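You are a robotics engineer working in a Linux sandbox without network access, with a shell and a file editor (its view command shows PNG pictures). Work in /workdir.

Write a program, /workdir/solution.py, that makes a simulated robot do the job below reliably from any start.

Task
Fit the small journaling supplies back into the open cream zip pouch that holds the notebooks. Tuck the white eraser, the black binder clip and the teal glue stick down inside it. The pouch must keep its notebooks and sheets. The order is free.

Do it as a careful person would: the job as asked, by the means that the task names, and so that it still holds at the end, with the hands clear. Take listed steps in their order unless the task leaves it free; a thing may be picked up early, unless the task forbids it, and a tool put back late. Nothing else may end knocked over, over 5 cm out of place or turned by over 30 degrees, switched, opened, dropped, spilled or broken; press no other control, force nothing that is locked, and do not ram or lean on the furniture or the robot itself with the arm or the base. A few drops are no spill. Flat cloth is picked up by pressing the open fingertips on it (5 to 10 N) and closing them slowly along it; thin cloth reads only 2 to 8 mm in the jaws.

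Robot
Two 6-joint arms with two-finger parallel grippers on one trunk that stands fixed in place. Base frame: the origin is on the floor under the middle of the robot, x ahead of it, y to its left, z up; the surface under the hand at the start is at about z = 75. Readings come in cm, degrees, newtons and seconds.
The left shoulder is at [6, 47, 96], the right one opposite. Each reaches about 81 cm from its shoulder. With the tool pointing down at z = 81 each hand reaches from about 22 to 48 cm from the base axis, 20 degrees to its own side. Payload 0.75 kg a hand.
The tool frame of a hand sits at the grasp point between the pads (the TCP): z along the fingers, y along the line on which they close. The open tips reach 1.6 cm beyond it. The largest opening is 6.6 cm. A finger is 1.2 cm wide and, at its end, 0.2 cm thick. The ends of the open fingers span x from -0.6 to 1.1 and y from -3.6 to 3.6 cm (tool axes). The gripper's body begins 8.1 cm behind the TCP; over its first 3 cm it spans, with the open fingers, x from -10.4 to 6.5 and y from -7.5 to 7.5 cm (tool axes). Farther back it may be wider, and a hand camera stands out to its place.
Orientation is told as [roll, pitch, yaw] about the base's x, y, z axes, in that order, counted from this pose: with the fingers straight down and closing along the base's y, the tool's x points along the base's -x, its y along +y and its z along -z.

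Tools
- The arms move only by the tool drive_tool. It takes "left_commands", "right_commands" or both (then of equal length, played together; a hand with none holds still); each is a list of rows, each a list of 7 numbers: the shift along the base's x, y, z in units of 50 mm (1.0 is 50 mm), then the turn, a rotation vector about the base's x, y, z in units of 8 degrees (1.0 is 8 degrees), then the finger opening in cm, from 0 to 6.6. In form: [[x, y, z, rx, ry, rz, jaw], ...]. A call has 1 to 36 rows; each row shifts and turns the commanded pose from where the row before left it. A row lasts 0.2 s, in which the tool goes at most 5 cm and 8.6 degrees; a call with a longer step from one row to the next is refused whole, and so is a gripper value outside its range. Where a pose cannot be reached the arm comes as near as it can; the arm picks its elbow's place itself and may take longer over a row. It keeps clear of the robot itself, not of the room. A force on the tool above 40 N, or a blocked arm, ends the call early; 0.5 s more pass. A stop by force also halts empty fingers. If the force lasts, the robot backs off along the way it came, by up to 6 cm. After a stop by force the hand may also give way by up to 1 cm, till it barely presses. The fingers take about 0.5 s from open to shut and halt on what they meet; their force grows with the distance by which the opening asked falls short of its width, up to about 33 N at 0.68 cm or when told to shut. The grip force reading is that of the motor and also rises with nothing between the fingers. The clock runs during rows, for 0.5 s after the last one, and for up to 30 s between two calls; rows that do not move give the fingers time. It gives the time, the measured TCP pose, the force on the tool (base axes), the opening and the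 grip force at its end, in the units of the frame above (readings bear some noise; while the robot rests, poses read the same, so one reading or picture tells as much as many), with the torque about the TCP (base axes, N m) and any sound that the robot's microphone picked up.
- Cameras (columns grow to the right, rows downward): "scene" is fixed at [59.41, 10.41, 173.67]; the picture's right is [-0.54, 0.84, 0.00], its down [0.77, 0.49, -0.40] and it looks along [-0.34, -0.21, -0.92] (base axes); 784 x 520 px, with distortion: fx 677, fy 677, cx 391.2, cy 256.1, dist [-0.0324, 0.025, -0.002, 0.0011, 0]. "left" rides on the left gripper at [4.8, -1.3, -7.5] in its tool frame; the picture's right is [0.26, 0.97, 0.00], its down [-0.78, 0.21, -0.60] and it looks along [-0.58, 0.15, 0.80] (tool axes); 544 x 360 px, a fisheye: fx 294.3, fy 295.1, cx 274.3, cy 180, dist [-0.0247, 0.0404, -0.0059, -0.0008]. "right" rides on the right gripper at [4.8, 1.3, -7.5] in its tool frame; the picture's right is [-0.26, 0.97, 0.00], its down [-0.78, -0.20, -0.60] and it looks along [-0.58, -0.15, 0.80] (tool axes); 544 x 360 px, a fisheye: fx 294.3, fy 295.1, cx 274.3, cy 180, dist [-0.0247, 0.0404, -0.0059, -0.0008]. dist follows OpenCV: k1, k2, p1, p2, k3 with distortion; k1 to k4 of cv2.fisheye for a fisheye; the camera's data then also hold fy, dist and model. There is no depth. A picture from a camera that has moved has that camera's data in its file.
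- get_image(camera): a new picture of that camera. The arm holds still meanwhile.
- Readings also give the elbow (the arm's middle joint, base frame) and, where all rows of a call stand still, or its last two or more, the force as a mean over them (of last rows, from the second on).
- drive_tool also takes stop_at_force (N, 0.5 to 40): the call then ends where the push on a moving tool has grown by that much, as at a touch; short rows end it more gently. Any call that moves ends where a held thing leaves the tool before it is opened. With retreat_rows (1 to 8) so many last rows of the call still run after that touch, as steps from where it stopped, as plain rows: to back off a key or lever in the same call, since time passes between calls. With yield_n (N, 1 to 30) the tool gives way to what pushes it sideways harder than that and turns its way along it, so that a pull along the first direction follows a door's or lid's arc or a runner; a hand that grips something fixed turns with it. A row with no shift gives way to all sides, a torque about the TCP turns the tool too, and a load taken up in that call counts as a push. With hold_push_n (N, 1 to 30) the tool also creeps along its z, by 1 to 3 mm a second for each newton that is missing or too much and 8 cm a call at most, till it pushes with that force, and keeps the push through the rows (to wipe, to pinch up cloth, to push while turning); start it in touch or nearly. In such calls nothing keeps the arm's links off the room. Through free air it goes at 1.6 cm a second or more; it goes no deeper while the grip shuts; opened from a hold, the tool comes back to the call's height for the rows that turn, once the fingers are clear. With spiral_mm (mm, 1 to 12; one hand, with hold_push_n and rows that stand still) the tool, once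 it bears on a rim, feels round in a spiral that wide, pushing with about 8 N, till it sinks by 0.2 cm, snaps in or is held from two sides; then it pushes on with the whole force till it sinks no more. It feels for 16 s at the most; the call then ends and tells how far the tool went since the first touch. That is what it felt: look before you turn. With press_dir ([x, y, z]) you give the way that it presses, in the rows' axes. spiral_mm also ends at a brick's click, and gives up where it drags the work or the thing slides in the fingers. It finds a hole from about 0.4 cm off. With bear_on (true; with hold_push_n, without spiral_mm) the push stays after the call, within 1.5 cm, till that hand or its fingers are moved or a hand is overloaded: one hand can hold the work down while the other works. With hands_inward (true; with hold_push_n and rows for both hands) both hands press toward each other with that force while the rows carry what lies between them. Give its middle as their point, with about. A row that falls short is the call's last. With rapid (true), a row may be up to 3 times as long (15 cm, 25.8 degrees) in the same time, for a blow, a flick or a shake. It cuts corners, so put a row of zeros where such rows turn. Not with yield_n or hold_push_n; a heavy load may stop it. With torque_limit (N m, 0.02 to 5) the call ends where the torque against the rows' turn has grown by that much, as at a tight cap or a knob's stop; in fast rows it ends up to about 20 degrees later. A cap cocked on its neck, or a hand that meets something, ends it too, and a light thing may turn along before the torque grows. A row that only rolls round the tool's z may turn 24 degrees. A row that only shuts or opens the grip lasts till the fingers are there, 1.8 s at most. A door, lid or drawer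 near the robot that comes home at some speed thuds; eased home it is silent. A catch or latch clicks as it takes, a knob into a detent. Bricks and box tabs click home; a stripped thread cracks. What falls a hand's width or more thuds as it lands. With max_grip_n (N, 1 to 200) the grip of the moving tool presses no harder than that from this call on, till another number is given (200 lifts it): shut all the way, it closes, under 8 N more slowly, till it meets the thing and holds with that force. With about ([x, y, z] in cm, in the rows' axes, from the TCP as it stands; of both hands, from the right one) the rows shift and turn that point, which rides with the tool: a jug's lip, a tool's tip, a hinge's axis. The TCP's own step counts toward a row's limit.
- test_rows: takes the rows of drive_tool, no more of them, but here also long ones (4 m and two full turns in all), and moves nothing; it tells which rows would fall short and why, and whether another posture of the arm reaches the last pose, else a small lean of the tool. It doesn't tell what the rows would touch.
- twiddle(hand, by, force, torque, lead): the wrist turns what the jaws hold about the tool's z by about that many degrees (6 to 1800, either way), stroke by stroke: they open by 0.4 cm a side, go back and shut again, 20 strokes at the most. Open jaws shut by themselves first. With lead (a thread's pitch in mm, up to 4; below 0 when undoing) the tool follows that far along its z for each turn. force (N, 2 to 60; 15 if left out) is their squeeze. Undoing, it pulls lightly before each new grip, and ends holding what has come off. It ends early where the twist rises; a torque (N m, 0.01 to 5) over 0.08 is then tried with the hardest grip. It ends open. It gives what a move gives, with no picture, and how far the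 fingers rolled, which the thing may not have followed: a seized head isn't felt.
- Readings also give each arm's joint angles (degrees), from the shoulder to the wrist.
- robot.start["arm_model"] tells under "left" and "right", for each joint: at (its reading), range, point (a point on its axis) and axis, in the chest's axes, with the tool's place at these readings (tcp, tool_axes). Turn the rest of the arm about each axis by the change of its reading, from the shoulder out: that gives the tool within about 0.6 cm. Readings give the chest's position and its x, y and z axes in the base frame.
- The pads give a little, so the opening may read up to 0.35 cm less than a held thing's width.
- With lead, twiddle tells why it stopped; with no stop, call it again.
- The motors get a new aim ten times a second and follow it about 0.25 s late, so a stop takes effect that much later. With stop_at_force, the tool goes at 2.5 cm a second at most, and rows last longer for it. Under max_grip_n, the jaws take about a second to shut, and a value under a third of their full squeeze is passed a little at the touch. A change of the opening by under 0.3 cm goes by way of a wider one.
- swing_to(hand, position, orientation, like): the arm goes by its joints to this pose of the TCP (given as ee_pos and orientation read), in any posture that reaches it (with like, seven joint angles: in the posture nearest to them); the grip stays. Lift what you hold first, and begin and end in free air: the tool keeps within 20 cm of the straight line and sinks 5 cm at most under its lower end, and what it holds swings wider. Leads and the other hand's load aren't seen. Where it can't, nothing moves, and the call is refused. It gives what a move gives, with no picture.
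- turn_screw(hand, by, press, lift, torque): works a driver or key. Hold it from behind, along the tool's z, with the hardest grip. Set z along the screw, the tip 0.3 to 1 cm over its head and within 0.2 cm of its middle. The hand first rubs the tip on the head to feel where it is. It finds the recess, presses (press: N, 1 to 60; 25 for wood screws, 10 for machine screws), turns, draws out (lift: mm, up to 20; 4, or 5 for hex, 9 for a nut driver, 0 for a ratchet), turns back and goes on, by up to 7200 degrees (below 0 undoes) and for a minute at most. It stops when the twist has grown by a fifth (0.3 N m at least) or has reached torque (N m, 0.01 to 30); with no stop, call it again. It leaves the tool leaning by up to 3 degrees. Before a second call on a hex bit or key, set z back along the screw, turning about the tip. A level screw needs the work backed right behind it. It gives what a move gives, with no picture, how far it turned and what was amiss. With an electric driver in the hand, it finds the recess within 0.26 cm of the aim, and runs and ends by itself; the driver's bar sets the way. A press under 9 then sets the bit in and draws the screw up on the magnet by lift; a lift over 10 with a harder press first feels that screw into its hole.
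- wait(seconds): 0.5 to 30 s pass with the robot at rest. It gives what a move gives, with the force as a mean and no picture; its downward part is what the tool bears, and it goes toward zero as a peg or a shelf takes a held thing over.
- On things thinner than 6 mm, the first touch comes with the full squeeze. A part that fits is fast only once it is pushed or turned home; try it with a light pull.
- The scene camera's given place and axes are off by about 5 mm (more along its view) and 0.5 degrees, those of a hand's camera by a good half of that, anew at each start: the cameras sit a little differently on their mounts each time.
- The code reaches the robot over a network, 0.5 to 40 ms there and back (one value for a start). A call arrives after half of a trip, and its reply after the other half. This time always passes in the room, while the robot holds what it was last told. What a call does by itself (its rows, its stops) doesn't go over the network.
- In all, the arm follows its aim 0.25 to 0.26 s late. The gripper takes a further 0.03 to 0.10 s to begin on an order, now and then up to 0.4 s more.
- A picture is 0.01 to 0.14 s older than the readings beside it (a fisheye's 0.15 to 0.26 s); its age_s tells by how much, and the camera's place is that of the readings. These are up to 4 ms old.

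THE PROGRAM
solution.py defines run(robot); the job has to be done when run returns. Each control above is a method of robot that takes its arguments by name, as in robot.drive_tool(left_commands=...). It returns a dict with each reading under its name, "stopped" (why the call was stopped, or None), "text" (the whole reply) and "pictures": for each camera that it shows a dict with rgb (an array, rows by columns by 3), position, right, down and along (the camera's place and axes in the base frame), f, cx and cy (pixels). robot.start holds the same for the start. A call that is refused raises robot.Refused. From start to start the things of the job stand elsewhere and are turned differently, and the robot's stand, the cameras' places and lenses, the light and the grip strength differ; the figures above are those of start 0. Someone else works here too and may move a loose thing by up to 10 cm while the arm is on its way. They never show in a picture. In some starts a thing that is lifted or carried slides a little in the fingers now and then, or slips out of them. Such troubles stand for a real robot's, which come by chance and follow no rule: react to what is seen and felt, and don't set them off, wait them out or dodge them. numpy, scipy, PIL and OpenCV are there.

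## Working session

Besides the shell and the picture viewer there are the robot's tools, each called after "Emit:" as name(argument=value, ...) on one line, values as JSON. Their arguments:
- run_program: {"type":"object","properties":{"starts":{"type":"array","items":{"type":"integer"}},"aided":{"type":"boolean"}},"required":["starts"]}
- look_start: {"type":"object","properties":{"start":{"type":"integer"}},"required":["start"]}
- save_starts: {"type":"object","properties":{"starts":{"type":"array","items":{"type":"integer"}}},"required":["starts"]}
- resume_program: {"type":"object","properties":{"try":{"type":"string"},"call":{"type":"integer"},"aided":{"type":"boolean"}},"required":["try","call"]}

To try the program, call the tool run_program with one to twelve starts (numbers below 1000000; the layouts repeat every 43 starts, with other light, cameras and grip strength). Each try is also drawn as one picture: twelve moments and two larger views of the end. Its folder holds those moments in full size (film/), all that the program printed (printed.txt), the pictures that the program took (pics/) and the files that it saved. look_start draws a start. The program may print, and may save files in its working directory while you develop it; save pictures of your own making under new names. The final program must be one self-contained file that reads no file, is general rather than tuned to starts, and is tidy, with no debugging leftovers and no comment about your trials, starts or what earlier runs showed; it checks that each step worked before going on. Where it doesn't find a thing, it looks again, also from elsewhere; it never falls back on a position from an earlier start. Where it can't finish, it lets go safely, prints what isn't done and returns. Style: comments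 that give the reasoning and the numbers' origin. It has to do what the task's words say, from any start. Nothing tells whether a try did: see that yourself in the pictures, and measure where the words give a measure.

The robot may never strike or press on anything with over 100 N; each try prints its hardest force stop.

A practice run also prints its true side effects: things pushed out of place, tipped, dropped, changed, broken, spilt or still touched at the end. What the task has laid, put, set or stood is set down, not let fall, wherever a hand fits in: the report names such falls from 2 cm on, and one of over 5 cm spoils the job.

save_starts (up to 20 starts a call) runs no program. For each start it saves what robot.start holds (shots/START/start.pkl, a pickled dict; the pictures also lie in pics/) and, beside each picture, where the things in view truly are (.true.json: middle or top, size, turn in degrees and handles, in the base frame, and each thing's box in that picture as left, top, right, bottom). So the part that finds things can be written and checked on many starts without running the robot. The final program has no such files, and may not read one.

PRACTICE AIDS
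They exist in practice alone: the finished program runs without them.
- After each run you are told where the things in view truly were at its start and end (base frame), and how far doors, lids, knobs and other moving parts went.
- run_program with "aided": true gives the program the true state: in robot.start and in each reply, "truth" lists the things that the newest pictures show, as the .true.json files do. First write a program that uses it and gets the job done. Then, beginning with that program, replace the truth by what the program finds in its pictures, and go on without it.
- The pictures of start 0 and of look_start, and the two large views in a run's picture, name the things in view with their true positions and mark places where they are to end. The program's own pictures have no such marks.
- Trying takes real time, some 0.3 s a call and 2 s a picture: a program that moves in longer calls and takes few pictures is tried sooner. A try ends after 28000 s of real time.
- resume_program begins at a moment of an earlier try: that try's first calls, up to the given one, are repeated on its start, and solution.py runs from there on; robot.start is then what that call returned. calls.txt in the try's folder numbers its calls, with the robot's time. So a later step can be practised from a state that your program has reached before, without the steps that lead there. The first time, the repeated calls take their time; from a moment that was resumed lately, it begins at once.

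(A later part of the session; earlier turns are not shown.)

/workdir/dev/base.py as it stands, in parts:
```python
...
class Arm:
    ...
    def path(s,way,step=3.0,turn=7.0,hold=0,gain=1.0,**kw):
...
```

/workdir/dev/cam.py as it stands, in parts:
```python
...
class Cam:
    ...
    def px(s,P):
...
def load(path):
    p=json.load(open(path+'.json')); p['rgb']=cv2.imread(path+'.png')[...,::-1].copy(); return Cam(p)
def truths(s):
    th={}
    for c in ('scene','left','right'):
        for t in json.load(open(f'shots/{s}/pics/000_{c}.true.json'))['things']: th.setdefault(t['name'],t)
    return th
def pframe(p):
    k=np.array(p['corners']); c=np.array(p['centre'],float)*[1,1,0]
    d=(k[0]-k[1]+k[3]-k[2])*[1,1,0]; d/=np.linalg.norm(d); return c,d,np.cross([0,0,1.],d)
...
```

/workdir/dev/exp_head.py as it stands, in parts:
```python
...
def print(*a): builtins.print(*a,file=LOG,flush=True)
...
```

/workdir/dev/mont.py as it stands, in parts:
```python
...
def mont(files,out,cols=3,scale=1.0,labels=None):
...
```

```bash
cd /workdir && cat dev/cam.py dev/fake.py dev/sc.py dev/pics.py dev/mont.py dev/truths.py
```

```text
import numpy as np, cv2, json, pickle
class Cam:
    def __init__(s,pic):
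        s.rgb=pic.get('rgb'); s.c=np.array(pic['position'],float)
        M=np.array([pic['right'],pic['down'],pic['along']],float); U,_,V=np.linalg.svd(M); s.M=U@V
        s.f=np.array([pic['f'],pic.get('fy',pic['f'])]); s.pp=np.array([pic['cx'],pic['cy']]); s.k=np.array(pic['dist'],float); s.fish=pic['model']=='fisheye'
    def px(s,P):
        q=(np.asarray(P,float)-s.c)@s.M.T; k=s.k
        if s.fish:
            r=np.hypot(q[...,0],q[...,1])+1e-9; t=np.arctan2(r,q[...,2]); t2=t*t
            d=t*(1+t2*(k[0]+t2*(k[1]+t2*(k[2]+t2*k[3]))))
            xy=q[...,:2]*(d/r)[...,None]
        else:
            x=q[...,0]/q[...,2];y=q[...,1]/q[...,2];r2=x*x+y*y;g=1+r2*(k[0]+r2*(k[1]+r2*k[4]))
            xy=np.stack([x*g+2*k[2]*x*y+k[3]*(r2+2*x*x),y*g+k[2]*(r2+2*y*y)+2*k[3]*x*y],-1)
        return xy*s.f+s.pp
    def ray(s,uv):
        uv=np.asarray(uv,float); sh=uv.shape[:-1]; K=np.array([[s.f[0],0,s.pp[0]],[0,s.f[1],s.pp[1]],[0,0,1]])
        n=(cv2.fisheye.undistortPoints if s.fish else cv2.undistortPoints)(uv.reshape(-1,1,2),K,s.k).reshape(-1,2)
        d=np.c_[n,np.ones(len(n))]@s.M; d/=np.linalg.norm(d,axis=1)[:,None]
        return d.reshape(*sh,3)
    def on_z(s,uv,z):
        d=s.ray(uv); return s.c+d*((z-s.c[2])/d[...,2])[...,None]
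def load(path):
    p=json.load(open(path+'.json')); p['rgb']=cv2.imread(path+'.png')[...,::-1].copy(); return Cam(p)
def truths(s):
    th={}
    for c in ('scene','left','right'):
        for t in json.load(open(f'shots/{s}/pics/000_{c}.true.json'))['things']: th.setdefault(t['name'],t)
    return th
def pframe(p):
    k=np.array(p['corners']); c=np.array(p['centre'],float)*[1,1,0]
    d=(k[0]-k[1]+k[3]-k[2])*[1,1,0]; d/=np.linalg.norm(d); return c,d,np.cross([0,0,1.],d)
def ortho(cam,o,u,v,z,ur=(-14,14),vr=(-6,6),res=0.03):
    U,V=np.meshgrid(np.arange(ur[0],ur[1],res),np.arange(vr[1],vr[0],-res))
    P=o*[1,1,0]+U[...,None]*u+V[...,None]*v+[0,0,z]
    m=cam.px(P).astype(np.float32)
    im=cv2.remap(cam.rgb,m[...,0],m[...,1],cv2.INTER_CUBIC)[...,::-1].copy()
    return im
def grid(im,ur,vr,res):
    for a in range(int(ur[0]),int(ur[1])):
        for b in range(int(vr[0]),int(vr[1])):
            cv2.circle(im,(int((a-ur[0])/res),int((vr[1]-b)/res)),2 if (a%5 or b%5) else 4,(0,0,255) if a and b else (255,0,0),-1)
    return im
"dry run without physics: checks for crashes and unreachable rows"
import sys,pickle,json,runpy,copy,numpy as np,time
sys.path.insert(0,'/workdir/dev')
from cam import truths
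S=runpy.run_path('/workdir/solution.py'); 
from scipy.spatial.transform import Rotation as Rot
S['Arm'].play=lambda s,p: np.zeros(6)
class Fake:
    class Refused(Exception): pass
    def __init__(s,k):
        s.start=pickle.load(open(f'/workdir/shots/{k}/start.pkl','rb')); s.T=truths(k); s.start['truth']=list(s.T.values()); s.r=dict(s.start); s.held={}; s.r['stopped']=None
    def pose(s,n): return S['Pose'](s.r[n+'_ee_pos'],Rot.from_euler('xyz',s.r[n+'_orientation'],degrees=True).as_matrix()@S['FINGERS_DOWN'])
    def drive_tool(s,**kw):
        s.r=dict(s.r)
        for n in ('left','right'):
            rows=kw.get(n+'_commands')
            if not rows: continue
            assert len(rows)<=36; p=s.pose(n); A=S['Arm'](s,n)
            for r in rows:
                r=np.array(r); assert np.linalg.norm(r[:3])<=1 and np.linalg.norm(r[3:6])<=8.6/8 and 0<=r[6]<=6.6
                p=S['Pose'](p.origin+5*r[:3],S['turn'](8*r[3:6])@p.axes)
                if A.ease(p)<-11: print('   HARD',n,A.inverse(p).round())
            s.r[n+'_ee_pos']=list(p.origin); s.r[n+'_orientation']=list(Rot.from_matrix(p.axes@S['FINGERS_DOWN'].T).as_euler('xyz',degrees=True))
            if r[6]==0 and n not in s.held:
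                m=min(('glue stick','eraser','binder clip'),key=lambda m:np.linalg.norm(np.array(s.T[m]['centre'])-p.origin)); t=s.T[m]
                s.held[n]=m,p.inverse()@S['Pose'].upright(t['centre'],t['yaw'])
            if n in s.held:
                m,rel=s.held[n]; q=p@rel; s.T[m]=dict(s.T[m],centre=list(q.origin),yaw=q.heading,foot_top_z=[q.origin[2]-max(s.T[m]['size'])/2,0])
                if r[6]>0: del s.held[n]
            s.r[n+'_finger_gap']=r[6] or 2.2
        s.r['time_s']=round(s.r['time_s']+.2*len(kw.get('left_commands') or kw['right_commands'])+.5,1)
        return s.r
    def get_image(s,camera): return {'truth':list(s.T.values())}
for k in sys.argv[1:]:
    t=time.time(); print('==',k)
    try: S['run'](Fake(int(k)))
    except Exception as e: import traceback; print('Error',repr(e),traceback.extract_tb(e.__traceback__)[-1].lineno)
    print('cpu',round(time.time()-t,1))
import sys,glob,cv2; sys.path.insert(0,'/workdir/dev')
from mont import mont
from cam import *
# usage: sc.py run lo hi [kind] : crops round the pouch of one kind of picture
d=sorted(glob.glob('/workdir/runs/'+sys.argv[1]+'*'))[-1]; kind=sys.argv[4] if len(sys.argv)>4 else 'scene'
f=[x for x in sorted(glob.glob(d+'/pics/*.png')) if ('scene' in x)==(kind=='scene') and int(sys.argv[2])<=int(x.split('/')[-1][:3])<=int(sys.argv[3])]
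s=int(d.split('start')[-1])%43; o,u,v=pframe(truths(s)['canvas zip pouch']); ims=[]
for x in f:
    im=cv2.imread(x)
    if 'scene' in x:
        c=load(x[:-4]); a,b=c.px(o-4*u+[0,0,85]); k=c.f[0]/np.linalg.norm(c.c-o-[0,0,85])*22/300
        im=cv2.warpAffine(im,np.array([[k,0,a-150*k],[0,k,b-120*k]]),(300,240),flags=cv2.INTER_CUBIC|cv2.WARP_INVERSE_MAP)
    else: im=im[20:260,122:422]
    ims.append(im)
mont(ims,'/workdir/view/m.png',min(5,len(ims)),1,[x.split('/')[-1][:-4] for x in f])
import sys,glob,cv2; sys.path.insert(0,'/workdir/dev')
from mont import mont
from cam import *
# usage: pics.py run-glob [scene-centre x y]
d=sorted(glob.glob('/workdir/runs/'+sys.argv[1]+'*'))[-1]
f=sorted(glob.glob(d+'/pics/*.png')); f=[x for x in f if '/000_' not in x]
lo=int(sys.argv[2]) if len(sys.argv)>2 else 0; hi=int(sys.argv[3]) if len(sys.argv)>3 else 999
f=f[lo:hi]; s=int(d.split('start')[-1])%43; o=np.array(truths(s)['canvas zip pouch']['centre'])
ims=[]
for x in f:
    im=cv2.imread(x)
    if 'scene' in x:
        c=load(x[:-4]); a,b=c.px(o+[0,0,3]); k=c.f[0]/np.linalg.norm(c.c-o)*32/400
        im=cv2.warpAffine(im,np.array([[k,0,a-200*k],[0,k,b-150*k]]),(400,300),flags=cv2.INTER_CUBIC|cv2.WARP_INVERSE_MAP)
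    else: im=im[0:300,72:472]
    ims.append(im)
mont(ims,'/workdir/view/m.png',min(4,len(ims)),1 if len(ims)>8 else 1.1,[x.split('/')[-1][:-4] for x in f])
import cv2,numpy as np,sys
def mont(files,out,cols=3,scale=1.0,labels=None):
    ims=[cv2.imread(f) if isinstance(f,str) else f for f in files]
    ims=[cv2.resize(i,None,fx=scale,fy=scale,interpolation=cv2.INTER_AREA if scale<1 else cv2.INTER_CUBIC) for i in ims]
    h=max(i.shape[0] for i in ims); w=max(i.shape[1] for i in ims)
    rows=(len(ims)+cols-1)//cols
    M=np.zeros((rows*h,cols*w,3),np.uint8)
    for k,i in enumerate(ims):
        r,c=divmod(k,cols); M[r*h:r*h+i.shape[0],c*w:c*w+i.shape[1]]=i
        if labels: cv2.putText(M,str(labels[k]),(c*w+4,r*h+16),0,0.5,(0,255,255),1)
    cv2.imwrite(out,M)
if __name__=='__main__':
    mont(sys.argv[4:],sys.argv[1],int(sys.argv[2]),float(sys.argv[3]),[f.split('/')[-1][:-4] for f in sys.argv[4:]])
import json,pickle,numpy as np,sys
for s in range(60):
    th={}
    for c in ('scene','left','right'):
        for t in json.load(open(f'shots/{s}/pics/000_{c}.true.json'))['things']:
            th.setdefault(t['name'],t)
    st=pickle.load(open(f'shots/{s}/start.pkl','rb'))
    p=th['canvas zip pouch']; c=np.array(p['corners'])
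    d=c[0]-c[1]; e=c[1]-c[2]
    out=f"{s:2d} pouch {p['centre']} yaw {np.degrees(np.arctan2(d[1],d[0])):.0f} L{np.linalg.norm(d):.1f} W{np.linalg.norm(e):.1f} top {p['top_z']}"
    for n in ('glue stick','eraser','binder clip'):
        t=th.get(n)
        out+=f" | {n[:2]} {t['centre']} {t['size']} y{t['yaw']:.0f} t{t['tilt']}" if t else f' | {n} NONE'
    print(out)
```

View /workdir/start0/pics/000_scene.png

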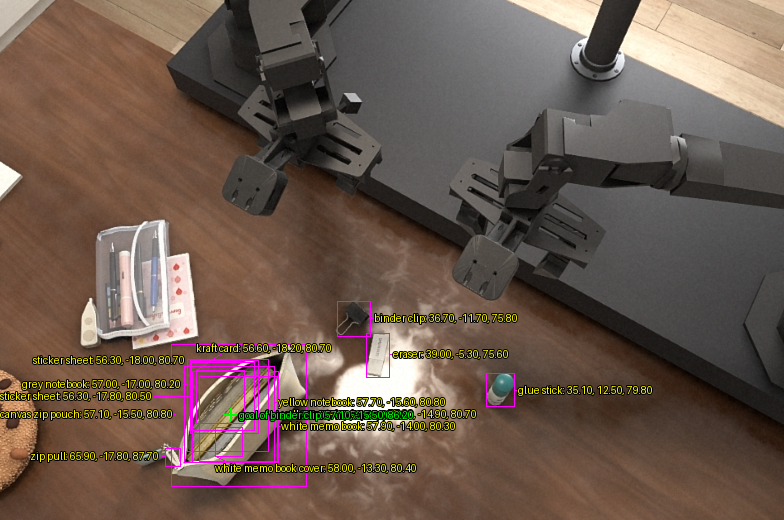

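```bash
cd /workdir && python dev/truths.py | head -43 | cut -c1-230; ls runs/014_start3 runs/014_start3/pics | head -40
```

```text
 0 pouch [57.1, -15.5, 80.8] yaw -8 L16.8 W6.4 top 87.8 | gl [35.1, 12.5, 79.8] [2.5, 2.4, 9.7] y152 t0 | er [39.0, -5.3, 75.6] [6.2, 2.2, 1.2] y21 t0 | bi [36.7, -11.7, 75.8] [3.2, 5.3, 1.7] y-101 t0
 1 pouch [67.1, -5.5, 80.8] yaw -8 L16.8 W6.4 top 87.8 | gl [31.9, 11.5, 79.8] [2.5, 2.4, 9.7] y-37 t0 | er [22.1, 4.1, 75.6] [6.2, 2.2, 1.2] y-95 t0 | bi [39.3, -12.8, 75.8] [3.2, 5.3, 1.7] y17 t0
 2 pouch [62.1, -0.5, 80.8] yaw -8 L16.8 W6.4 top 87.8 | gl [36.6, 18.6, 79.8] [2.5, 2.4, 9.7] y124 t0 | er [22.7, 17.5, 75.6] [6.2, 2.2, 1.2] y-91 t0 | bi [30.1, -13.0, 75.8] [3.2, 5.3, 1.7] y-140 t0
 3 pouch [57.1, -5.5, 80.8] yaw -8 L16.8 W6.4 top 87.8 | gl [34.6, 3.3, 79.8] [2.5, 2.4, 9.7] y26 t0 | er [32.2, -20.8, 75.6] [6.2, 2.2, 1.2] y-65 t0 | bi [35.0, -42.1, 75.8] [3.2, 5.3, 1.7] y72 t0
 4 pouch [57.1, -5.5, 80.8] yaw -8 L16.8 W6.4 top 87.8 | gl [20.8, 18.6, 79.8] [2.5, 2.4, 9.7] y-147 t0 | er [23.3, 6.3, 75.6] [6.2, 2.2, 1.2] y97 t0 | bi [42.2, 1.5, 75.8] [3.2, 5.3, 1.7] y16 t0
 5 pouch [67.1, -15.5, 80.8] yaw -8 L16.8 W6.4 top 87.8 | gl [44.6, 7.0, 79.8] [2.5, 2.4, 9.7] y-7 t0 | er [40.4, -6.0, 75.6] [6.2, 2.2, 1.2] y68 t0 | bi [25.3, -25.8, 75.8] [3.2, 5.3, 1.7] y146 t0
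 6 pouch [57.1, -5.5, 80.8] yaw -8 L16.8 W6.4 top 87.8 | gl [30.6, 29.3, 79.8] [2.5, 2.4, 9.7] y20 t0 | er [41.6, -2.5, 75.6] [6.2, 2.2, 1.2] y123 t0 | bi [42.0, -13.4, 75.8] [3.2, 5.3, 1.7] y58 t0
 7 pouch [62.1, -0.5, 80.8] yaw -8 L16.8 W6.4 top 87.8 | gl [29.7, 17.6, 79.8] [2.5, 2.4, 9.7] y120 t0 | er [39.2, 2.4, 75.6] [6.2, 2.2, 1.2] y-164 t0 | bi [29.6, -21.2, 75.8] [3.2, 5.3, 1.7] y25 t0
 8 pouch [62.1, -0.5, 80.8] yaw -8 L16.8 W6.4 top 87.8 | gl [33.9, 27.0, 79.8] [2.5, 2.4, 9.7] y112 t0 | er [27.1, 2.6, 75.6] [6.2, 2.2, 1.2] y-158 t0 | bi [29.1, -14.8, 75.8] [3.2, 5.3, 1.7] y-37 t0
 9 pouch [57.1, -0.5, 80.8] yaw -8 L16.8 W6.4 top 87.8 | gl [33.7, 13.7, 79.8] [2.5, 2.4, 9.7] y144 t0 | er [24.8, 11.2, 75.6] [6.2, 2.2, 1.2] y82 t0 | bi [32.6, -22.7, 75.8] [3.2, 5.3, 1.7] y-9 t0
10 pouch [57.1, -0.5, 80.8] yaw -8 L16.8 W6.4 top 87.8 | gl [41.9, 12.3, 79.8] [2.5, 2.4, 9.7] y-122 t0 | er [44.1, -10.4, 75.6] [6.2, 2.2, 1.2] y90 t0 | bi [40.5, -2.9, 75.8] [3.2, 5.3, 1.7] y103 t0
11 pouch [62.1, -0.5, 80.8] yaw -8 L16.8 W6.4 top 87.8 | gl [37.8, 35.1, 79.8] [2.5, 2.4, 9.7] y-127 t0 | er [31.5, -2.1, 75.6] [6.2, 2.2, 1.2] y-128 t0 | bi [23.5, 7.0, 75.8] [3.2, 5.3, 1.7] y-79 t0
12 pouch [62.1, -0.5, 80.8] yaw -8 L16.8 W6.4 top 87.8 | gl [43.1, 10.9, 79.8] [2.5, 2.4, 9.7] y-156 t0 | er [33.4, 7.8, 75.6] [6.2, 2.2, 1.2] y-64 t0 | bi [21.8, -13.8, 75.8] [3.2, 5.3, 1.7] y155 t0
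13 pouch [62.1, -5.5, 80.8] yaw -8 L16.8 W6.4 top 87.8 | gl [40.0, 12.5, 79.8] [2.5, 2.4, 9.7] y-4 t0 | er [37.4, -28.1, 75.6] [6.2, 2.2, 1.2] y-41 t0 | bi [27.0, -27.3, 75.8] [3.2, 5.3, 1.7] y-53 t0
14 pouch [57.1, -5.5, 80.8] yaw -8 L16.8 W6.4 top 87.8 | gl [30.0, 20.8, 79.8] [2.5, 2.4, 9.7] y-174 t0 | er [36.3, -0.7, 75.6] [6.2, 2.2, 1.2] y-151 t0 | bi [31.4, -25.8, 75.8] [3.2, 5.3, 1.7] y80 t0
15 pouch [62.1, -0.5, 80.8] yaw -8 L16.8 W6.4 top 87.8 | gl [48.4, 8.3, 79.8] [2.5, 2.4, 9.7] y-70 t0 | er [34.3, -6.3, 75.6] [6.2, 2.2, 1.2] y-84 t0 | bi [37.8, -26.5, 75.8] [3.2, 5.3, 1.7] y29 t0
16 pouch [57.1, -0.5, 80.8] yaw -8 L16.8 W6.4 top 87.8 | gl [47.3, 22.1, 79.8] [2.5, 2.4, 9.7] y-55 t0 | er [31.5, 8.3, 75.6] [6.2, 2.2, 1.2] y-106 t0 | bi [32.7, -11.9, 75.8] [3.2, 5.3, 1.7] y-43 t0
17 pouch [62.1, -0.5, 80.8] yaw -8 L16.8 W6.4 top 87.8 | gl [39.7, 17.1, 79.8] [2.5, 2.4, 9.7] y-39 t0 | er [37.2, -2.1, 75.6] [6.2, 2.2, 1.2] y135 t0 | bi [22.8, -21.2, 75.8] [3.2, 5.3, 1.7] y-75 t0
18 pouch [62.1, -0.5, 80.8] yaw -8 L16.8 W6.4 top 87.8 | gl [51.7, 25.0, 79.8] [2.5, 2.4, 9.7] y134 t0 | er [27.0, 17.4, 75.6] [6.2, 2.2, 1.2] y-27 t0 | bi [36.7, -15.1, 75.8] [3.2, 5.3, 1.7] y-159 t0
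19 pouch [62.1, 4.5, 80.8] yaw -8 L16.8 W6.4 top 87.8 | gl [46.4, 13.8, 79.8] [2.5, 2.4, 9.7] y-53 t0 | er [35.0, 5.4, 75.6] [6.2, 2.2, 1.2] y-125 t0 | bi [24.5, 1.0, 75.8] [3.2, 5.3, 1.7] y-47 t0
20 pouch [62.1, -0.5, 80.8] yaw -8 L16.8 W6.4 top 87.8 | gl [40.3, 28.9, 79.8] [2.5, 2.4, 9.7] y26 t0 | er [35.2, 19.2, 75.6] [6.2, 2.2, 1.2] y-87 t0 | bi [48.2, -9.7, 75.8] [3.2, 5.3, 1.7] y-69 t0
21 pouch [67.1, -5.5, 80.8] yaw -8 L16.8 W6.4 top 87.8 | gl [37.3, 15.2, 79.8] [2.5, 2.4, 9.7] y60 t0 | er [32.3, -14.4, 75.6] [6.2, 2.2, 1.2] y112 t0 | bi [24.8, -28.6, 75.8] [3.2, 5.3, 1.7] y118 t0
22 pouch [57.1, -5.5, 80.8] yaw -8 L16.8 W6.4 top 87.8 | gl [26.8, 17.7, 79.8] [2.5, 2.4, 9.7] y-149 t0 | er [38.0, -8.5, 75.6] [6.2, 2.2, 1.2] y-121 t0 | bi [27.7, 5.2, 75.8] [3.2, 5.3, 1.7] y131 t0
23 pouch [62.1, -5.5, 80.8] yaw -8 L16.8 W6.4 top 87.8 | gl [29.5, 16.4, 79.8] [2.5, 2.4, 9.7] y59 t0 | er [41.9, 20.7, 75.6] [6.2, 2.2, 1.2] y-15 t0 | bi [29.9, -8.9, 75.8] [3.2, 5.3, 1.7] y13 t0
24 pouch [62.1, -5.5, 80.8] yaw -8 L16.8 W6.4 top 87.8 | gl [35.7, 8.4, 79.8] [2.5, 2.4, 9.7] y36 t0 | er [32.3, 1.4, 75.6] [6.2, 2.2, 1.2] y-104 t0 | bi [44.1, -11.7, 75.8] [3.2, 5.3, 1.7] y9 t0
25 pouch [62.1, 4.5, 80.8] yaw -8 L16.8 W6.4 top 87.8 | gl [31.1, 30.0, 79.8] [2.5, 2.4, 9.7] y138 t0 | er [46.7, 18.6, 75.6] [6.2, 2.2, 1.2] y-79 t0 | bi [25.5, 8.2, 75.8] [3.2, 5.3, 1.7] y-179 t0
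26 pouch [58.4, 29.4, 80.8] yaw 37 L17.0 W6.4 top 87.8 | gl [36.1, 26.6, 79.8] [2.5, 2.4, 9.7] y-1 t0 | er [32.5, 1.8, 75.6] [6.2, 2.2, 1.2] y-135 t0 | bi [57.2, -16.8, 75.8] [3.2, 5.3, 1.7] y76 t0
27 pouch [62.1, -0.5, 80.8] yaw -8 L16.8 W6.4 top 87.8 | gl [51.4, 9.5, 79.8] [2.5, 2.4, 9.7] y-78 t0 | er [41.4, 5.2, 75.6] [6.2, 2.2, 1.2] y84 t0 | bi [46.1, -6.5, 75.8] [3.2, 5.3, 1.7] y-31 t0
28 pouch [57.1, 4.5, 80.8] yaw -8 L16.8 W6.4 top 87.8 | gl [44.3, 38.4, 79.8] [2.5, 2.4, 9.7] y-56 t0 | er [24.3, 8.4, 75.6] [6.2, 2.2, 1.2] y-148 t0 | bi [37.3, -3.4, 75.8] [3.2, 5.3, 1.7] y101 t0
29 pouch [67.1, -5.5, 80.8] yaw -8 L16.8 W6.4 top 87.8 | gl [30.6, 19.3, 79.8] [2.5, 2.4, 9.7] y56 t0 | er [32.9, -11.4, 75.6] [6.2, 2.2, 1.2] y-108 t0 | bi [26.5, -22.4, 75.8] [3.2, 5.3, 1.7] y-142 t0
30 pouch [62.1, -0.5, 80.8] yaw -8 L16.8 W6.4 top 87.8 | gl [51.5, 23.2, 79.8] [2.5, 2.4, 9.7] y-30 t0 | er [26.2, 8.4, 75.6] [6.2, 2.2, 1.2] y34 t0 | bi [25.2, -9.6, 75.8] [3.2, 5.3, 1.7] y72 t0
31 pouch [57.1, -5.5, 80.8] yaw -8 L16.8 W6.4 top 87.8 | gl [45.3, 9.8, 79.8] [2.5, 2.4, 9.7] y69 t0 | er [43.3, -8.3, 75.6] [6.2, 2.2, 1.2] y-151 t0 | bi [34.3, -27.1, 75.8] [3.2, 5.3, 1.7] y114 t0
32 pouch [67.1, -5.5, 80.8] yaw -8 L16.8 W6.4 top 87.8 | gl [44.9, -1.5, 79.8] [2.5, 2.4, 9.7] y-78 t0 | er [46.0, -8.8, 75.6] [6.2, 2.2, 1.2] y-175 t0 | bi [31.2, -23.1, 75.8] [3.2, 5.3, 1.7] y178 t0
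33 pouch [67.1, -15.5, 80.8] yaw -8 L16.8 W6.4 top 87.8 | gl [49.3, 8.5, 79.8] [2.5, 2.4, 9.7] y-167 t0 | er [32.5, -3.9, 75.6] [6.2, 2.2, 1.2] y-86 t0 | bi [30.6, -16.7, 75.8] [3.2, 5.3, 1.7] y-89 t0
34 pouch [57.1, -5.5, 80.8] yaw -8 L16.8 W6.4 top 87.8 | gl [39.8, 21.0, 79.8] [2.5, 2.4, 9.7] y19 t0 | er [37.2, 14.0, 75.6] [6.2, 2.2, 1.2] y176 t0 | bi [24.5, -17.0, 75.8] [3.2, 5.3, 1.7] y147 t0
35 pouch [58.4, 36.5, 80.8] yaw 37 L16.9 W6.4 top 87.8 | gl [35.6, 26.0, 79.8] [2.5, 2.4, 9.7] y131 t0 | er [29.8, 5.7, 75.6] [6.2, 2.2, 1.2] y-100 t0 | bi [47.2, 9.2, 75.8] [3.2, 5.3, 1.7] y-132 t0
36 pouch [62.1, 4.5, 80.8] yaw -8 L16.8 W6.4 top 87.8 | gl [47.5, 27.8, 79.8] [2.5, 2.4, 9.7] y-164 t0 | er [39.5, 15.0, 75.6] [6.2, 2.2, 1.2] y-111 t0 | bi [27.5, -4.5, 75.8] [3.2, 5.3, 1.7] y172 t0
37 pouch [62.1, -5.5, 80.8] yaw -8 L16.8 W6.4 top 87.8 | gl [57.6, 13.2, 79.8] [2.5, 2.4, 9.7] y-160 t0 | er [39.5, -1.3, 75.6] [6.2, 2.2, 1.2] y-93 t0 | bi [38.2, -23.4, 75.8] [3.2, 5.3, 1.7] y-36 t0
38 pouch [67.1, -5.5, 80.8] yaw -8 L16.8 W6.4 top 87.8 | gl [46.1, 30.2, 79.8] [2.5, 2.4, 9.7] y-106 t0 | er [47.2, 13.6, 75.6] [6.2, 2.2, 1.2] y-5 t0 | bi [30.9, -9.1, 75.8] [3.2, 5.3, 1.7] y9 t0
39 pouch [62.1, -0.5, 80.8] yaw -8 L16.8 W6.4 top 87.8 | gl [43.3, 26.3, 79.8] [2.5, 2.4, 9.7] y-136 t0 | er [39.8, 4.2, 75.6] [6.2, 2.2, 1.2] y-177 t0 | bi [45.2, -7.6, 75.8] [3.2, 5.3, 1.7] y86 t0
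40 pouch [67.1, -5.5, 80.8] yaw -8 L16.8 W6.4 top 87.8 | gl [23.6, 10.3, 79.8] [2.5, 2.4, 9.7] y41 t0 | er [34.0, 3.1, 75.6] [6.2, 2.2, 1.2] y-118 t0 | bi [34.2, -25.4, 75.8] [3.2, 5.3, 1.7] y65 t0
41 pouch [40.8, 47.1, 80.8] yaw 37 L16.9 W6.4 top 87.8 | gl [24.1, 27.8, 79.8] [2.5, 2.4, 9.7] y51 t0 | er [23.9, 10.9, 75.6] [6.2, 2.2, 1.2] y-172 t0 | bi [53.0, 0.1, 75.8] [3.2, 5.3, 1.7] y-4 t0
42 pouch [57.1, -5.5, 80.8] yaw -8 L16.8 W6.4 top 87.8 | gl [42.7, 21.6, 79.8] [2.5, 2.4, 9.7] y-51 t0 | er [30.9, -5.4, 75.6] [6.2, 2.2, 1.2] y53 t0 | bi [20.7, -11.7, 75.8] [3.2, 5.3, 1.7] y127 t0
runs/014_start3:
calls.txt
film
film.png
log.txt
pics
printed.txt
solution.py

runs/014_start3/pics:
000_left.json
000_left.png
000_right.json
000_right.png
000_scene.json
000_scene.png
004_scene.json
004_scene.png
005_scene.json
005_scene.png
008_right.json
008_right.png
011_right.json
011_right.png
013_right.json
013_right.png
015_right.json
015_right.png
020_right.json
020_right.png
022_right.json
022_right.png
025_right.json
025_right.png
028_right.json
028_right.png
030_right.json
030_right.png
031_scene.json
031_scene.png
```

```bash
cd /workdir && cat runs/014_start3/log.txt; ls runs/014_start3/pics/*.png | tr '\n' ' '; python dev/mont.py view/m.png 2 1.6 runs/014_start3/pics/020_right.png runs/014_start3/pics/025_right.png runs/014_start3/pics/000_left.png runs/014_start3/pics/008_right.png
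```

```text
C
take eraser right gap 2.09 14.7
eraser right 85 50 [ 32.  32.  77.  51.  44. 105.] 93.0 90 [89.5, 95.7]
off -1.3 6.4
(-4, -1.4, 87.3) [ 0.  -0.   0.1] Fz 0.9  er -4.0,-1.5,90.5 t90 [87.4, 93.6] | ca 0.0,0.0,80.8 t 87.8 | ye 0.6,-0.0,80.8 t90 [75.1, 86.5] | gr 0.1,-1.5,80.2 t91 [75.1, 85.4] | wh 0.6,1.6,80.3 t90 [75.1, 85.5] |
(-4, -1.4, 85.8) [0.2 0.  0.2] Fz 0.1  er -3.7,-1.5,89.0 t90 [85.9, 92.2] | ca 0.0,0.0,80.8 t 87.8 | ye 0.6,-0.0,80.8 t90 [75.1, 86.5] | gr 0.1,-1.5,80.2 t91 [75.1, 85.4] | wh 0.6,1.6,80.3 t90 [75.1, 85.5] |
(-4, 0.4, 85.8) [0.2 0.2 0.2] Fz 2.1  er -3.8,0.5,89.0 t90 [85.9, 92.1] | ca 0.1,0.3,80.8 t 87.9 | ye 0.6,0.6,80.8 t96 [75.1, 86.5] | gr 0.1,-1.0,80.3 t96 [75.1, 85.5] | wh 0.5,2.1,80.3 t94 [75.1, 85.5] |
(-4, 0.4, 84.5) [0.2 0.2 1.4] Fz 13.5  er -3.8,0.6,89.0 t92 [85.9, 92.1] | ca 0.0,0.4,80.8 t 87.9 | ye 0.7,0.7,80.8 t97 [75.1, 86.5] | gr 0.1,-0.9,80.3 t97 [75.1, 85.5] | wh 0.5,2.2,80.3 t95 [75.1, 85.5] |
blocked
runs/014_start3/pics/000_left.png runs/014_start3/pics/000_right.png runs/014_start3/pics/000_scene.png runs/014_start3/pics/004_scene.png runs/014_start3/pics/005_scene.png runs/014_start3/pics/008_right.png runs/014_start3/pics/011_right.png runs/014_start3/pics/013_right.png runs/014_start3/pics/015_right.png runs/014_start3/pics/020_right.png runs/014_start3/pics/022_right.png runs/014_start3/pics/025_right.png runs/014_start3/pics/028_right.png runs/014_start3/pics/030_right.png runs/014_start3/pics/031_scene.png 
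```

View /workdir/view/m.png

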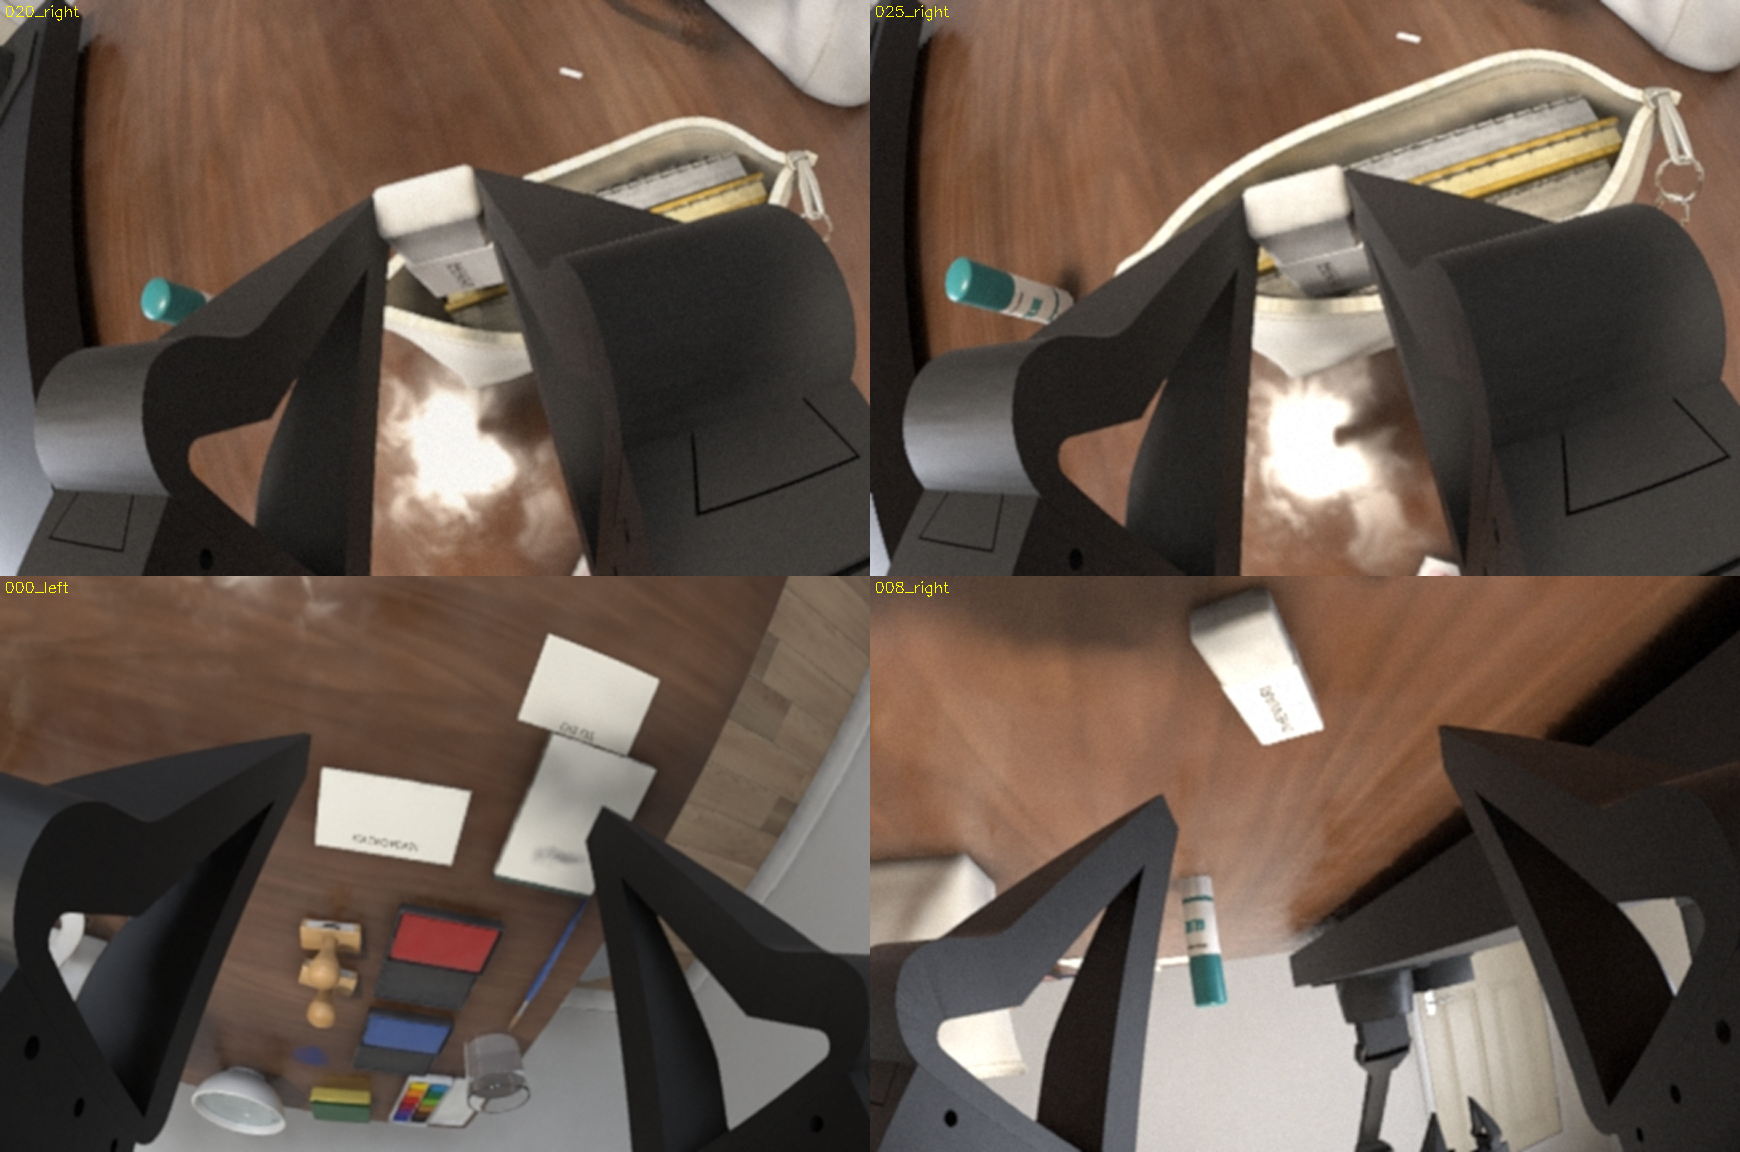

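```bash
cd /workdir && python - <<'E'
import sys; sys.path.insert(0,'dev')
from cam import *
T=truths(3); o,u,v=pframe(T['canvas zip pouch'])
for n,t in T.items():
    c=np.array(t['centre'])-o
    if abs(c@u)<14 and abs(c@v)<6: print(n,round(c@u,2),round(c@v,2),{k:x for k,x in t.items() if k not in('name','box','corners')})
print([ (n,t['centre'],t['size']) for n,t in T.items()])
E
```

```text
canvas zip pouch 0.0 0.0 {'centre': [57.1, -5.5, 80.8], 'top_z': 87.8}Traceback (most recent call last):
  File "<stdin>", line 7, in <module>
KeyError: 'size'
```

```bash
cd /workdir && python - <<'E'
import sys; sys.path.insert(0,'dev')
from cam import *
T=truths(3); o,u,v=pframe(T['canvas zip pouch'])
for n,t in T.items():
    if 'centre' not in t: print(n,t); continue
    c=np.array(t['centre'])-o
    if abs(c@u)<14 and abs(c@v)<6: print(n,round(c@u,2),round(c@v,2),{k:x for k,x in t.items() if k not in('name','box','corners')})
print([ (n,t.get('centre'),t.get('size')) for n,t in T.items()])
print(T['canvas zip pouch'])
print(json.load(open('shots/3/pics/000_scene.true.json')).keys())
E
```

```text
canvas zip pouch 0.0 0.0 {'centre': [57.1, -5.5, 80.8], 'top_z': 87.8}
[('glue stick', [34.6, 3.3, 79.8], [2.5, 2.4, 9.7]), ('canvas zip pouch', [57.1, -5.5, 80.8], None), ('eraser', [32.2, -20.8, 75.6], [6.2, 2.2, 1.2]), ('binder clip', [35.0, -42.1, 75.8], [3.2, 5.3, 1.7]), ('index card', [39.8, 61.0, 75.0], None), ('chipboard card', [55.0, 48.0, 75.1], [12.7, 7.6, 0.2]), ('sketch pad', [51.0, 64.0, 75.4], [10.5, 14.8, 0.9]), ('rubber stamp', [69.5, 45.0, 78.9], [6.2, 3.1, 7.8]), ('ink pad', [71.0, 56.5, 75.8], [11.0, 14.4, 1.6]), ('pen', [46.0, -32.1, 76.0], [14.2, 1.2, 1.0]), ('mesh pen pouch', [48.2, -33.5, 76.5], None), ('brush pen', [48.7, -32.7, 76.1], [12.8, 1.3, 1.0]),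 ('highlighter', [50.9, -33.7, 76.5], [12.2, 1.7, 1.7]), ('pink sticker book cover', [49.4, -28.4, 75.5], None), ('pink sticker book', [49.3, -28.3, 75.2], [9.8, 14.0, 0.4])]
{'name': 'canvas zip pouch', 'centre': [57.1, -5.5, 80.8], 'corners': [[65.9, -3.5, 75.0], [49.2, -1.3, 75.0], [48.3, -7.6, 75.1], [65.1, -9.9, 75.0]], 'top_z': 87.8, 'box': [216, 227, 326, 309]}
dict_keys(['time_s', 'things'])
```

```bash
cd /workdir && python - <<'E'
import sys; sys.path.insert(0,'dev')
from cam import *
T=truths(0); o,u,v=pframe(T['canvas zip pouch'])
for n,t in T.items():
    if 'centre' not in t: print(n,t); continue
    c=np.array(t['centre'])-o
    if abs(c@u)<14 and abs(c@v)<6: print(n,round(c@u,2),round(c@v,2),{k:x for k,x in t.items() if k not in('name','box','corners')})
E
```

```text
canvas zip pouch 0.0 0.0 {'centre': [57.1, -15.5, 80.8], 'top_z': 87.8}
sticker sheet -0.46 -2.58 {'centre': [56.3, -18.0, 80.7], 'top_z': 86.2, 'own_corners': [[50.5, -17.3, 75.1], [62.0, -18.9, 75.1], [62.1, -18.5, 86.2], [50.6, -17.0, 86.2]], 'lies_open': 0.1}
kraft card -0.14 -2.74 {'centre': [56.6, -18.2, 80.7], 'top_z': 86.3, 'own_corners': [[52.2, -17.8, 75.1], [61.1, -18.9, 75.1], [61.1, -18.5, 86.3], [52.2, -17.4, 86.3]], 'lies_open': 0.12}
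grey notebook 0.1 -1.5 {'centre': [57.0, -17.0, 80.2], 'size': [10.3, 14.4, 1.5], 'yaw': 83.0, 'tilt': 91, 'foot_top_z': [75.1, 85.4]}
grey notebook cover 0.09 -0.69 {'centre': [57.1, -16.2, 80.3], 'handles': [[57.2, -16.1, 85.2]], 'moves': 'turns', 'axis': [-0.99, 0.13, 0.0], 'pivot': [57.1, -16.2, 75.2], 'now': -0.0, 'shut_open': [0.0, 180.0]}
yellow notebook cover 0.61 0.69 {'centre': [57.8, -14.9, 80.7], 'handles': [[57.8, -14.9, 85.7]], 'moves': 'turns', 'axis': [-0.99, 0.13, 0.0], 'pivot': [57.8, -15.0, 75.4], 'now': 0.0, 'shut_open': [0.0, 180.0]}
yellow notebook 0.61 -0.02 {'centre': [57.7, -15.6, 80.8], 'size': [11.4, 15.6, 1.0], 'yaw': 82.0, 'tilt': 90, 'foot_top_z': [75.1, 86.5]}
white memo book 0.59 1.59 {'centre': [57.9, -14.0, 80.3], 'size': [10.4, 14.6, 1.1], 'yaw': -90.0, 'tilt': 90, 'foot_top_z': [75.1, 85.5]}
white memo book cover 0.6 2.3 {'centre': [58.0, -13.3, 80.4], 'handles': [[58.0, -13.4, 85.3]], 'moves': 'turns', 'axis': [-0.99, 0.14, 0.0], 'pivot': [58.0, -13.3, 75.2], 'now': -0.0, 'shut_open': [0.0, 180.0]}
black sticker album cover 0.43 2.78 {'centre': [57.9, -12.8, 80.0], 'handles': [[57.9, -12.9, 84.5]], 'moves': 'turns', 'axis': [-0.99, 0.13, 0.0], 'pivot': [57.9, -12.8, 75.2], 'now': -0.0, 'shut_open': [0.0, 180.0]}
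black sticker album 0.47 2.49 {'centre': [57.9, -13.1, 79.9], 'size': [9.6, 12.8, 0.3], 'yaw': -97.0, 'tilt': 89, 'foot_top_z': [75.1, 84.7]}
zip pull 9.03 -1.11 {'centre': [65.9, -17.8, 87.7], 'handles': [[65.8, -18.0, 87.7]], 'moves': 'turns', 'axis': [0.95, -0.3, 0.05], 'pivot': [66.3, -16.4, 87.9], 'now': -5.5, 'shut_open': [0.0, 25.0]}
```

```bash
cd /workdir && grep -l "take binder" runs/*/log.txt runs/*/printed.txt 2>/dev/null; python - <<'E'
import sys,glob; sys.path.insert(0,'dev')
from cam import *
from mont import mont
ims=[];lab=[]
for d in sorted(glob.glob('runs/01[0234]*')):
    s=int(d.split('start')[-1])%43; t=truths(s)['binder clip']; c=np.array(t['centre'])
    for f in sorted(glob.glob(d+'/pics/*_[lr]*.png')):
        cam=load(f[:-4]); dist=np.linalg.norm(cam.c-c); a,b=cam.px(c)
        if dist<17 and 40<a<500 and 20<b<300:
            k=cam.f[0]/dist*9/300
            ims.append(cv2.warpAffine(cam.rgb[...,::-1],np.array([[k,0,a-150*k],[0,k,b-150*k]]),(300,300),flags=cv2.INTER_CUBIC|cv2.WARP_INVERSE_MAP)); lab.append(d[5:]+f[-14:-9])
print(len(ims))
ims=[(255*(i/255.)**.6).astype(np.uint8) for i in ims]
mont(ims[:20],'view/m.png',5,1,lab)
E
```

```text
runs/014_start25/log.txt
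runs/014_start7/log.txt
runs/014_start9/log.txt
runs/013_start12/printed.txt
runs/013_start25/printed.txt
runs/013_start3/printed.txt
runs/013_start7/printed.txt
runs/013_start9/printed.txt
41
```

View /workdir/view/m.png

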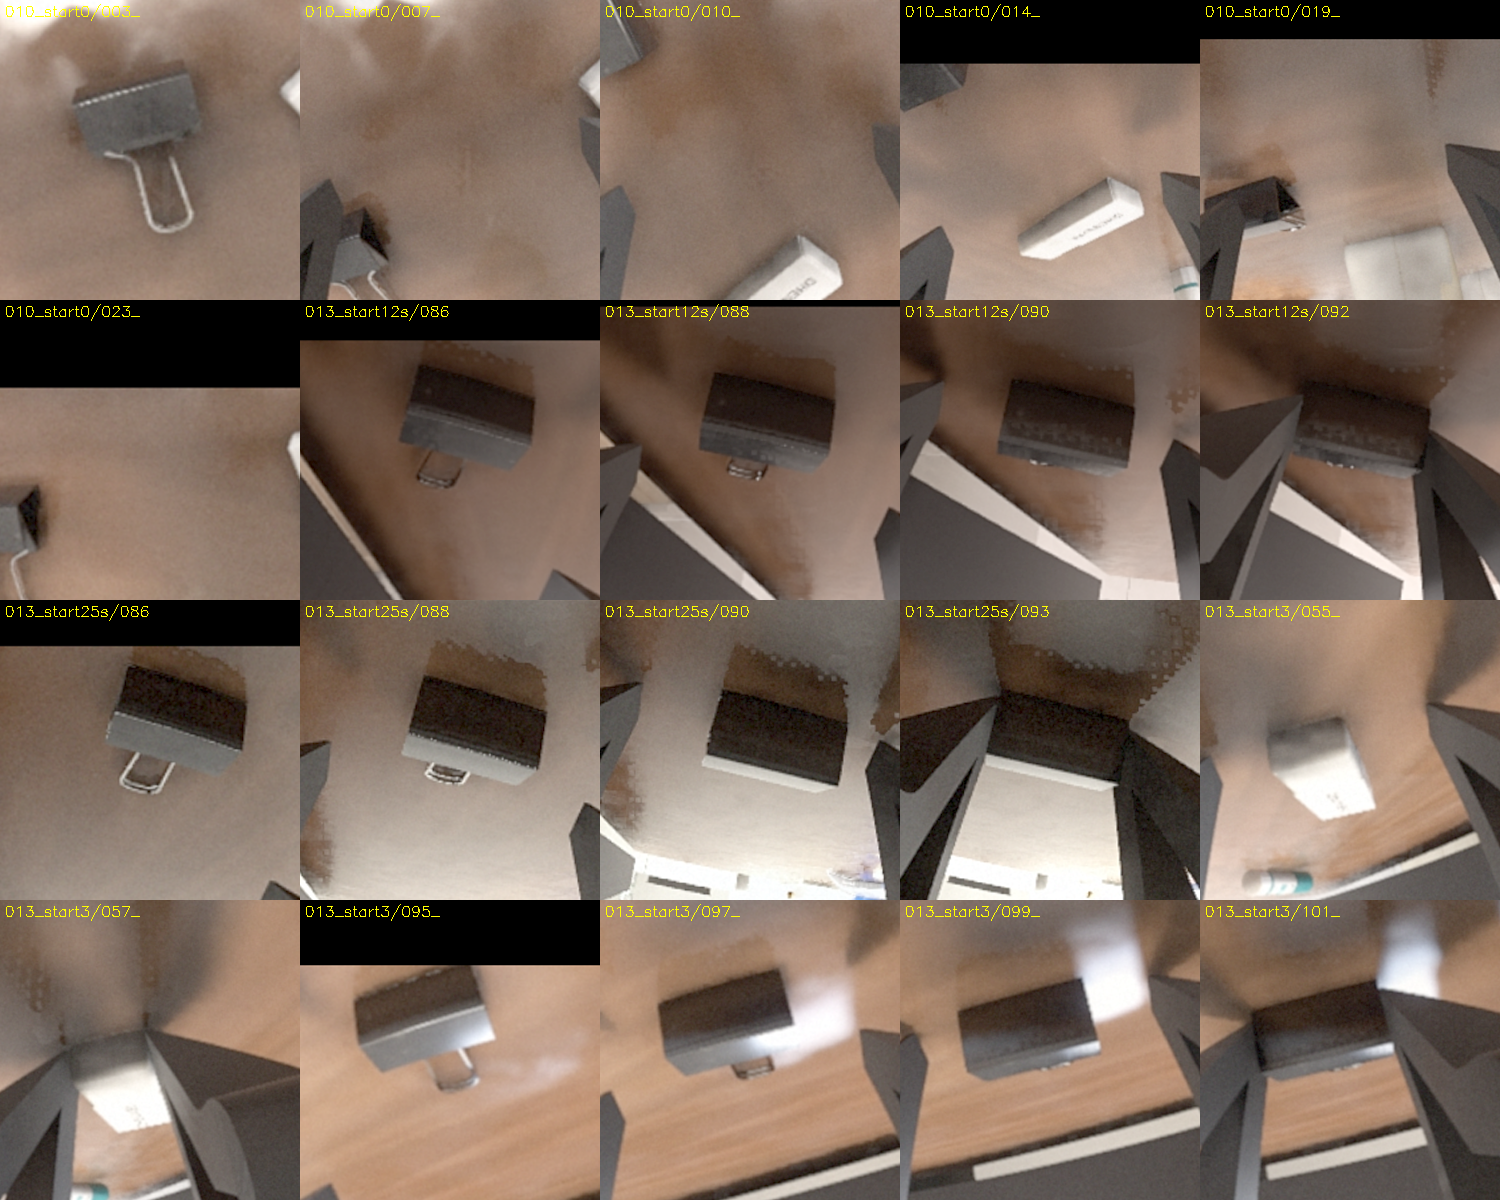

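```bash
cd /workdir && python - <<'E'
import sys,glob; sys.path.insert(0,'dev')
from cam import *
from mont import mont
L=[]
for d in sorted(glob.glob('runs/0*'))+sorted(glob.glob('shots/*')):
    s=int(d.split('start')[-1].split('/')[-1])%43; t=truths(s)['binder clip']; c=np.array(t['centre']); a=np.radians(t['yaw']); w=np.array([np.cos(a),np.sin(a),0])
    for f in sorted(glob.glob(d+'/pics/*_[lr]*.png')):
        if not f.split('_')[-1][:-4] in('left','right'): continue
        p=json.load(open(f[:-4]+'.json')); cam=Cam(p); dist=np.linalg.norm(cam.c-c); a,b=cam.px(c)
        if dist<30 and 20<a<520 and 10<b<250: L.append((-abs((cam.c-c)@w)/dist+dist/100,f,a,b,dist))
L.sort(); ims=[]
for _,f,a,b,dist in L[:12]:
    k=294/dist*10/360
    ims.append((255*(cv2.warpAffine(cv2.imread(f),np.array([[k,0,a-180*k],[0,k,b-150*k]]),(360,300),flags=cv2.INTER_CUBIC|cv2.WARP_INVERSE_MAP)/255.)**.6).astype(np.uint8))
mont(ims,'view/m.png',4,1,[l[1][5:-4].replace('pics/','') for l in L[:12]])
E
```

```text
(no output)
```

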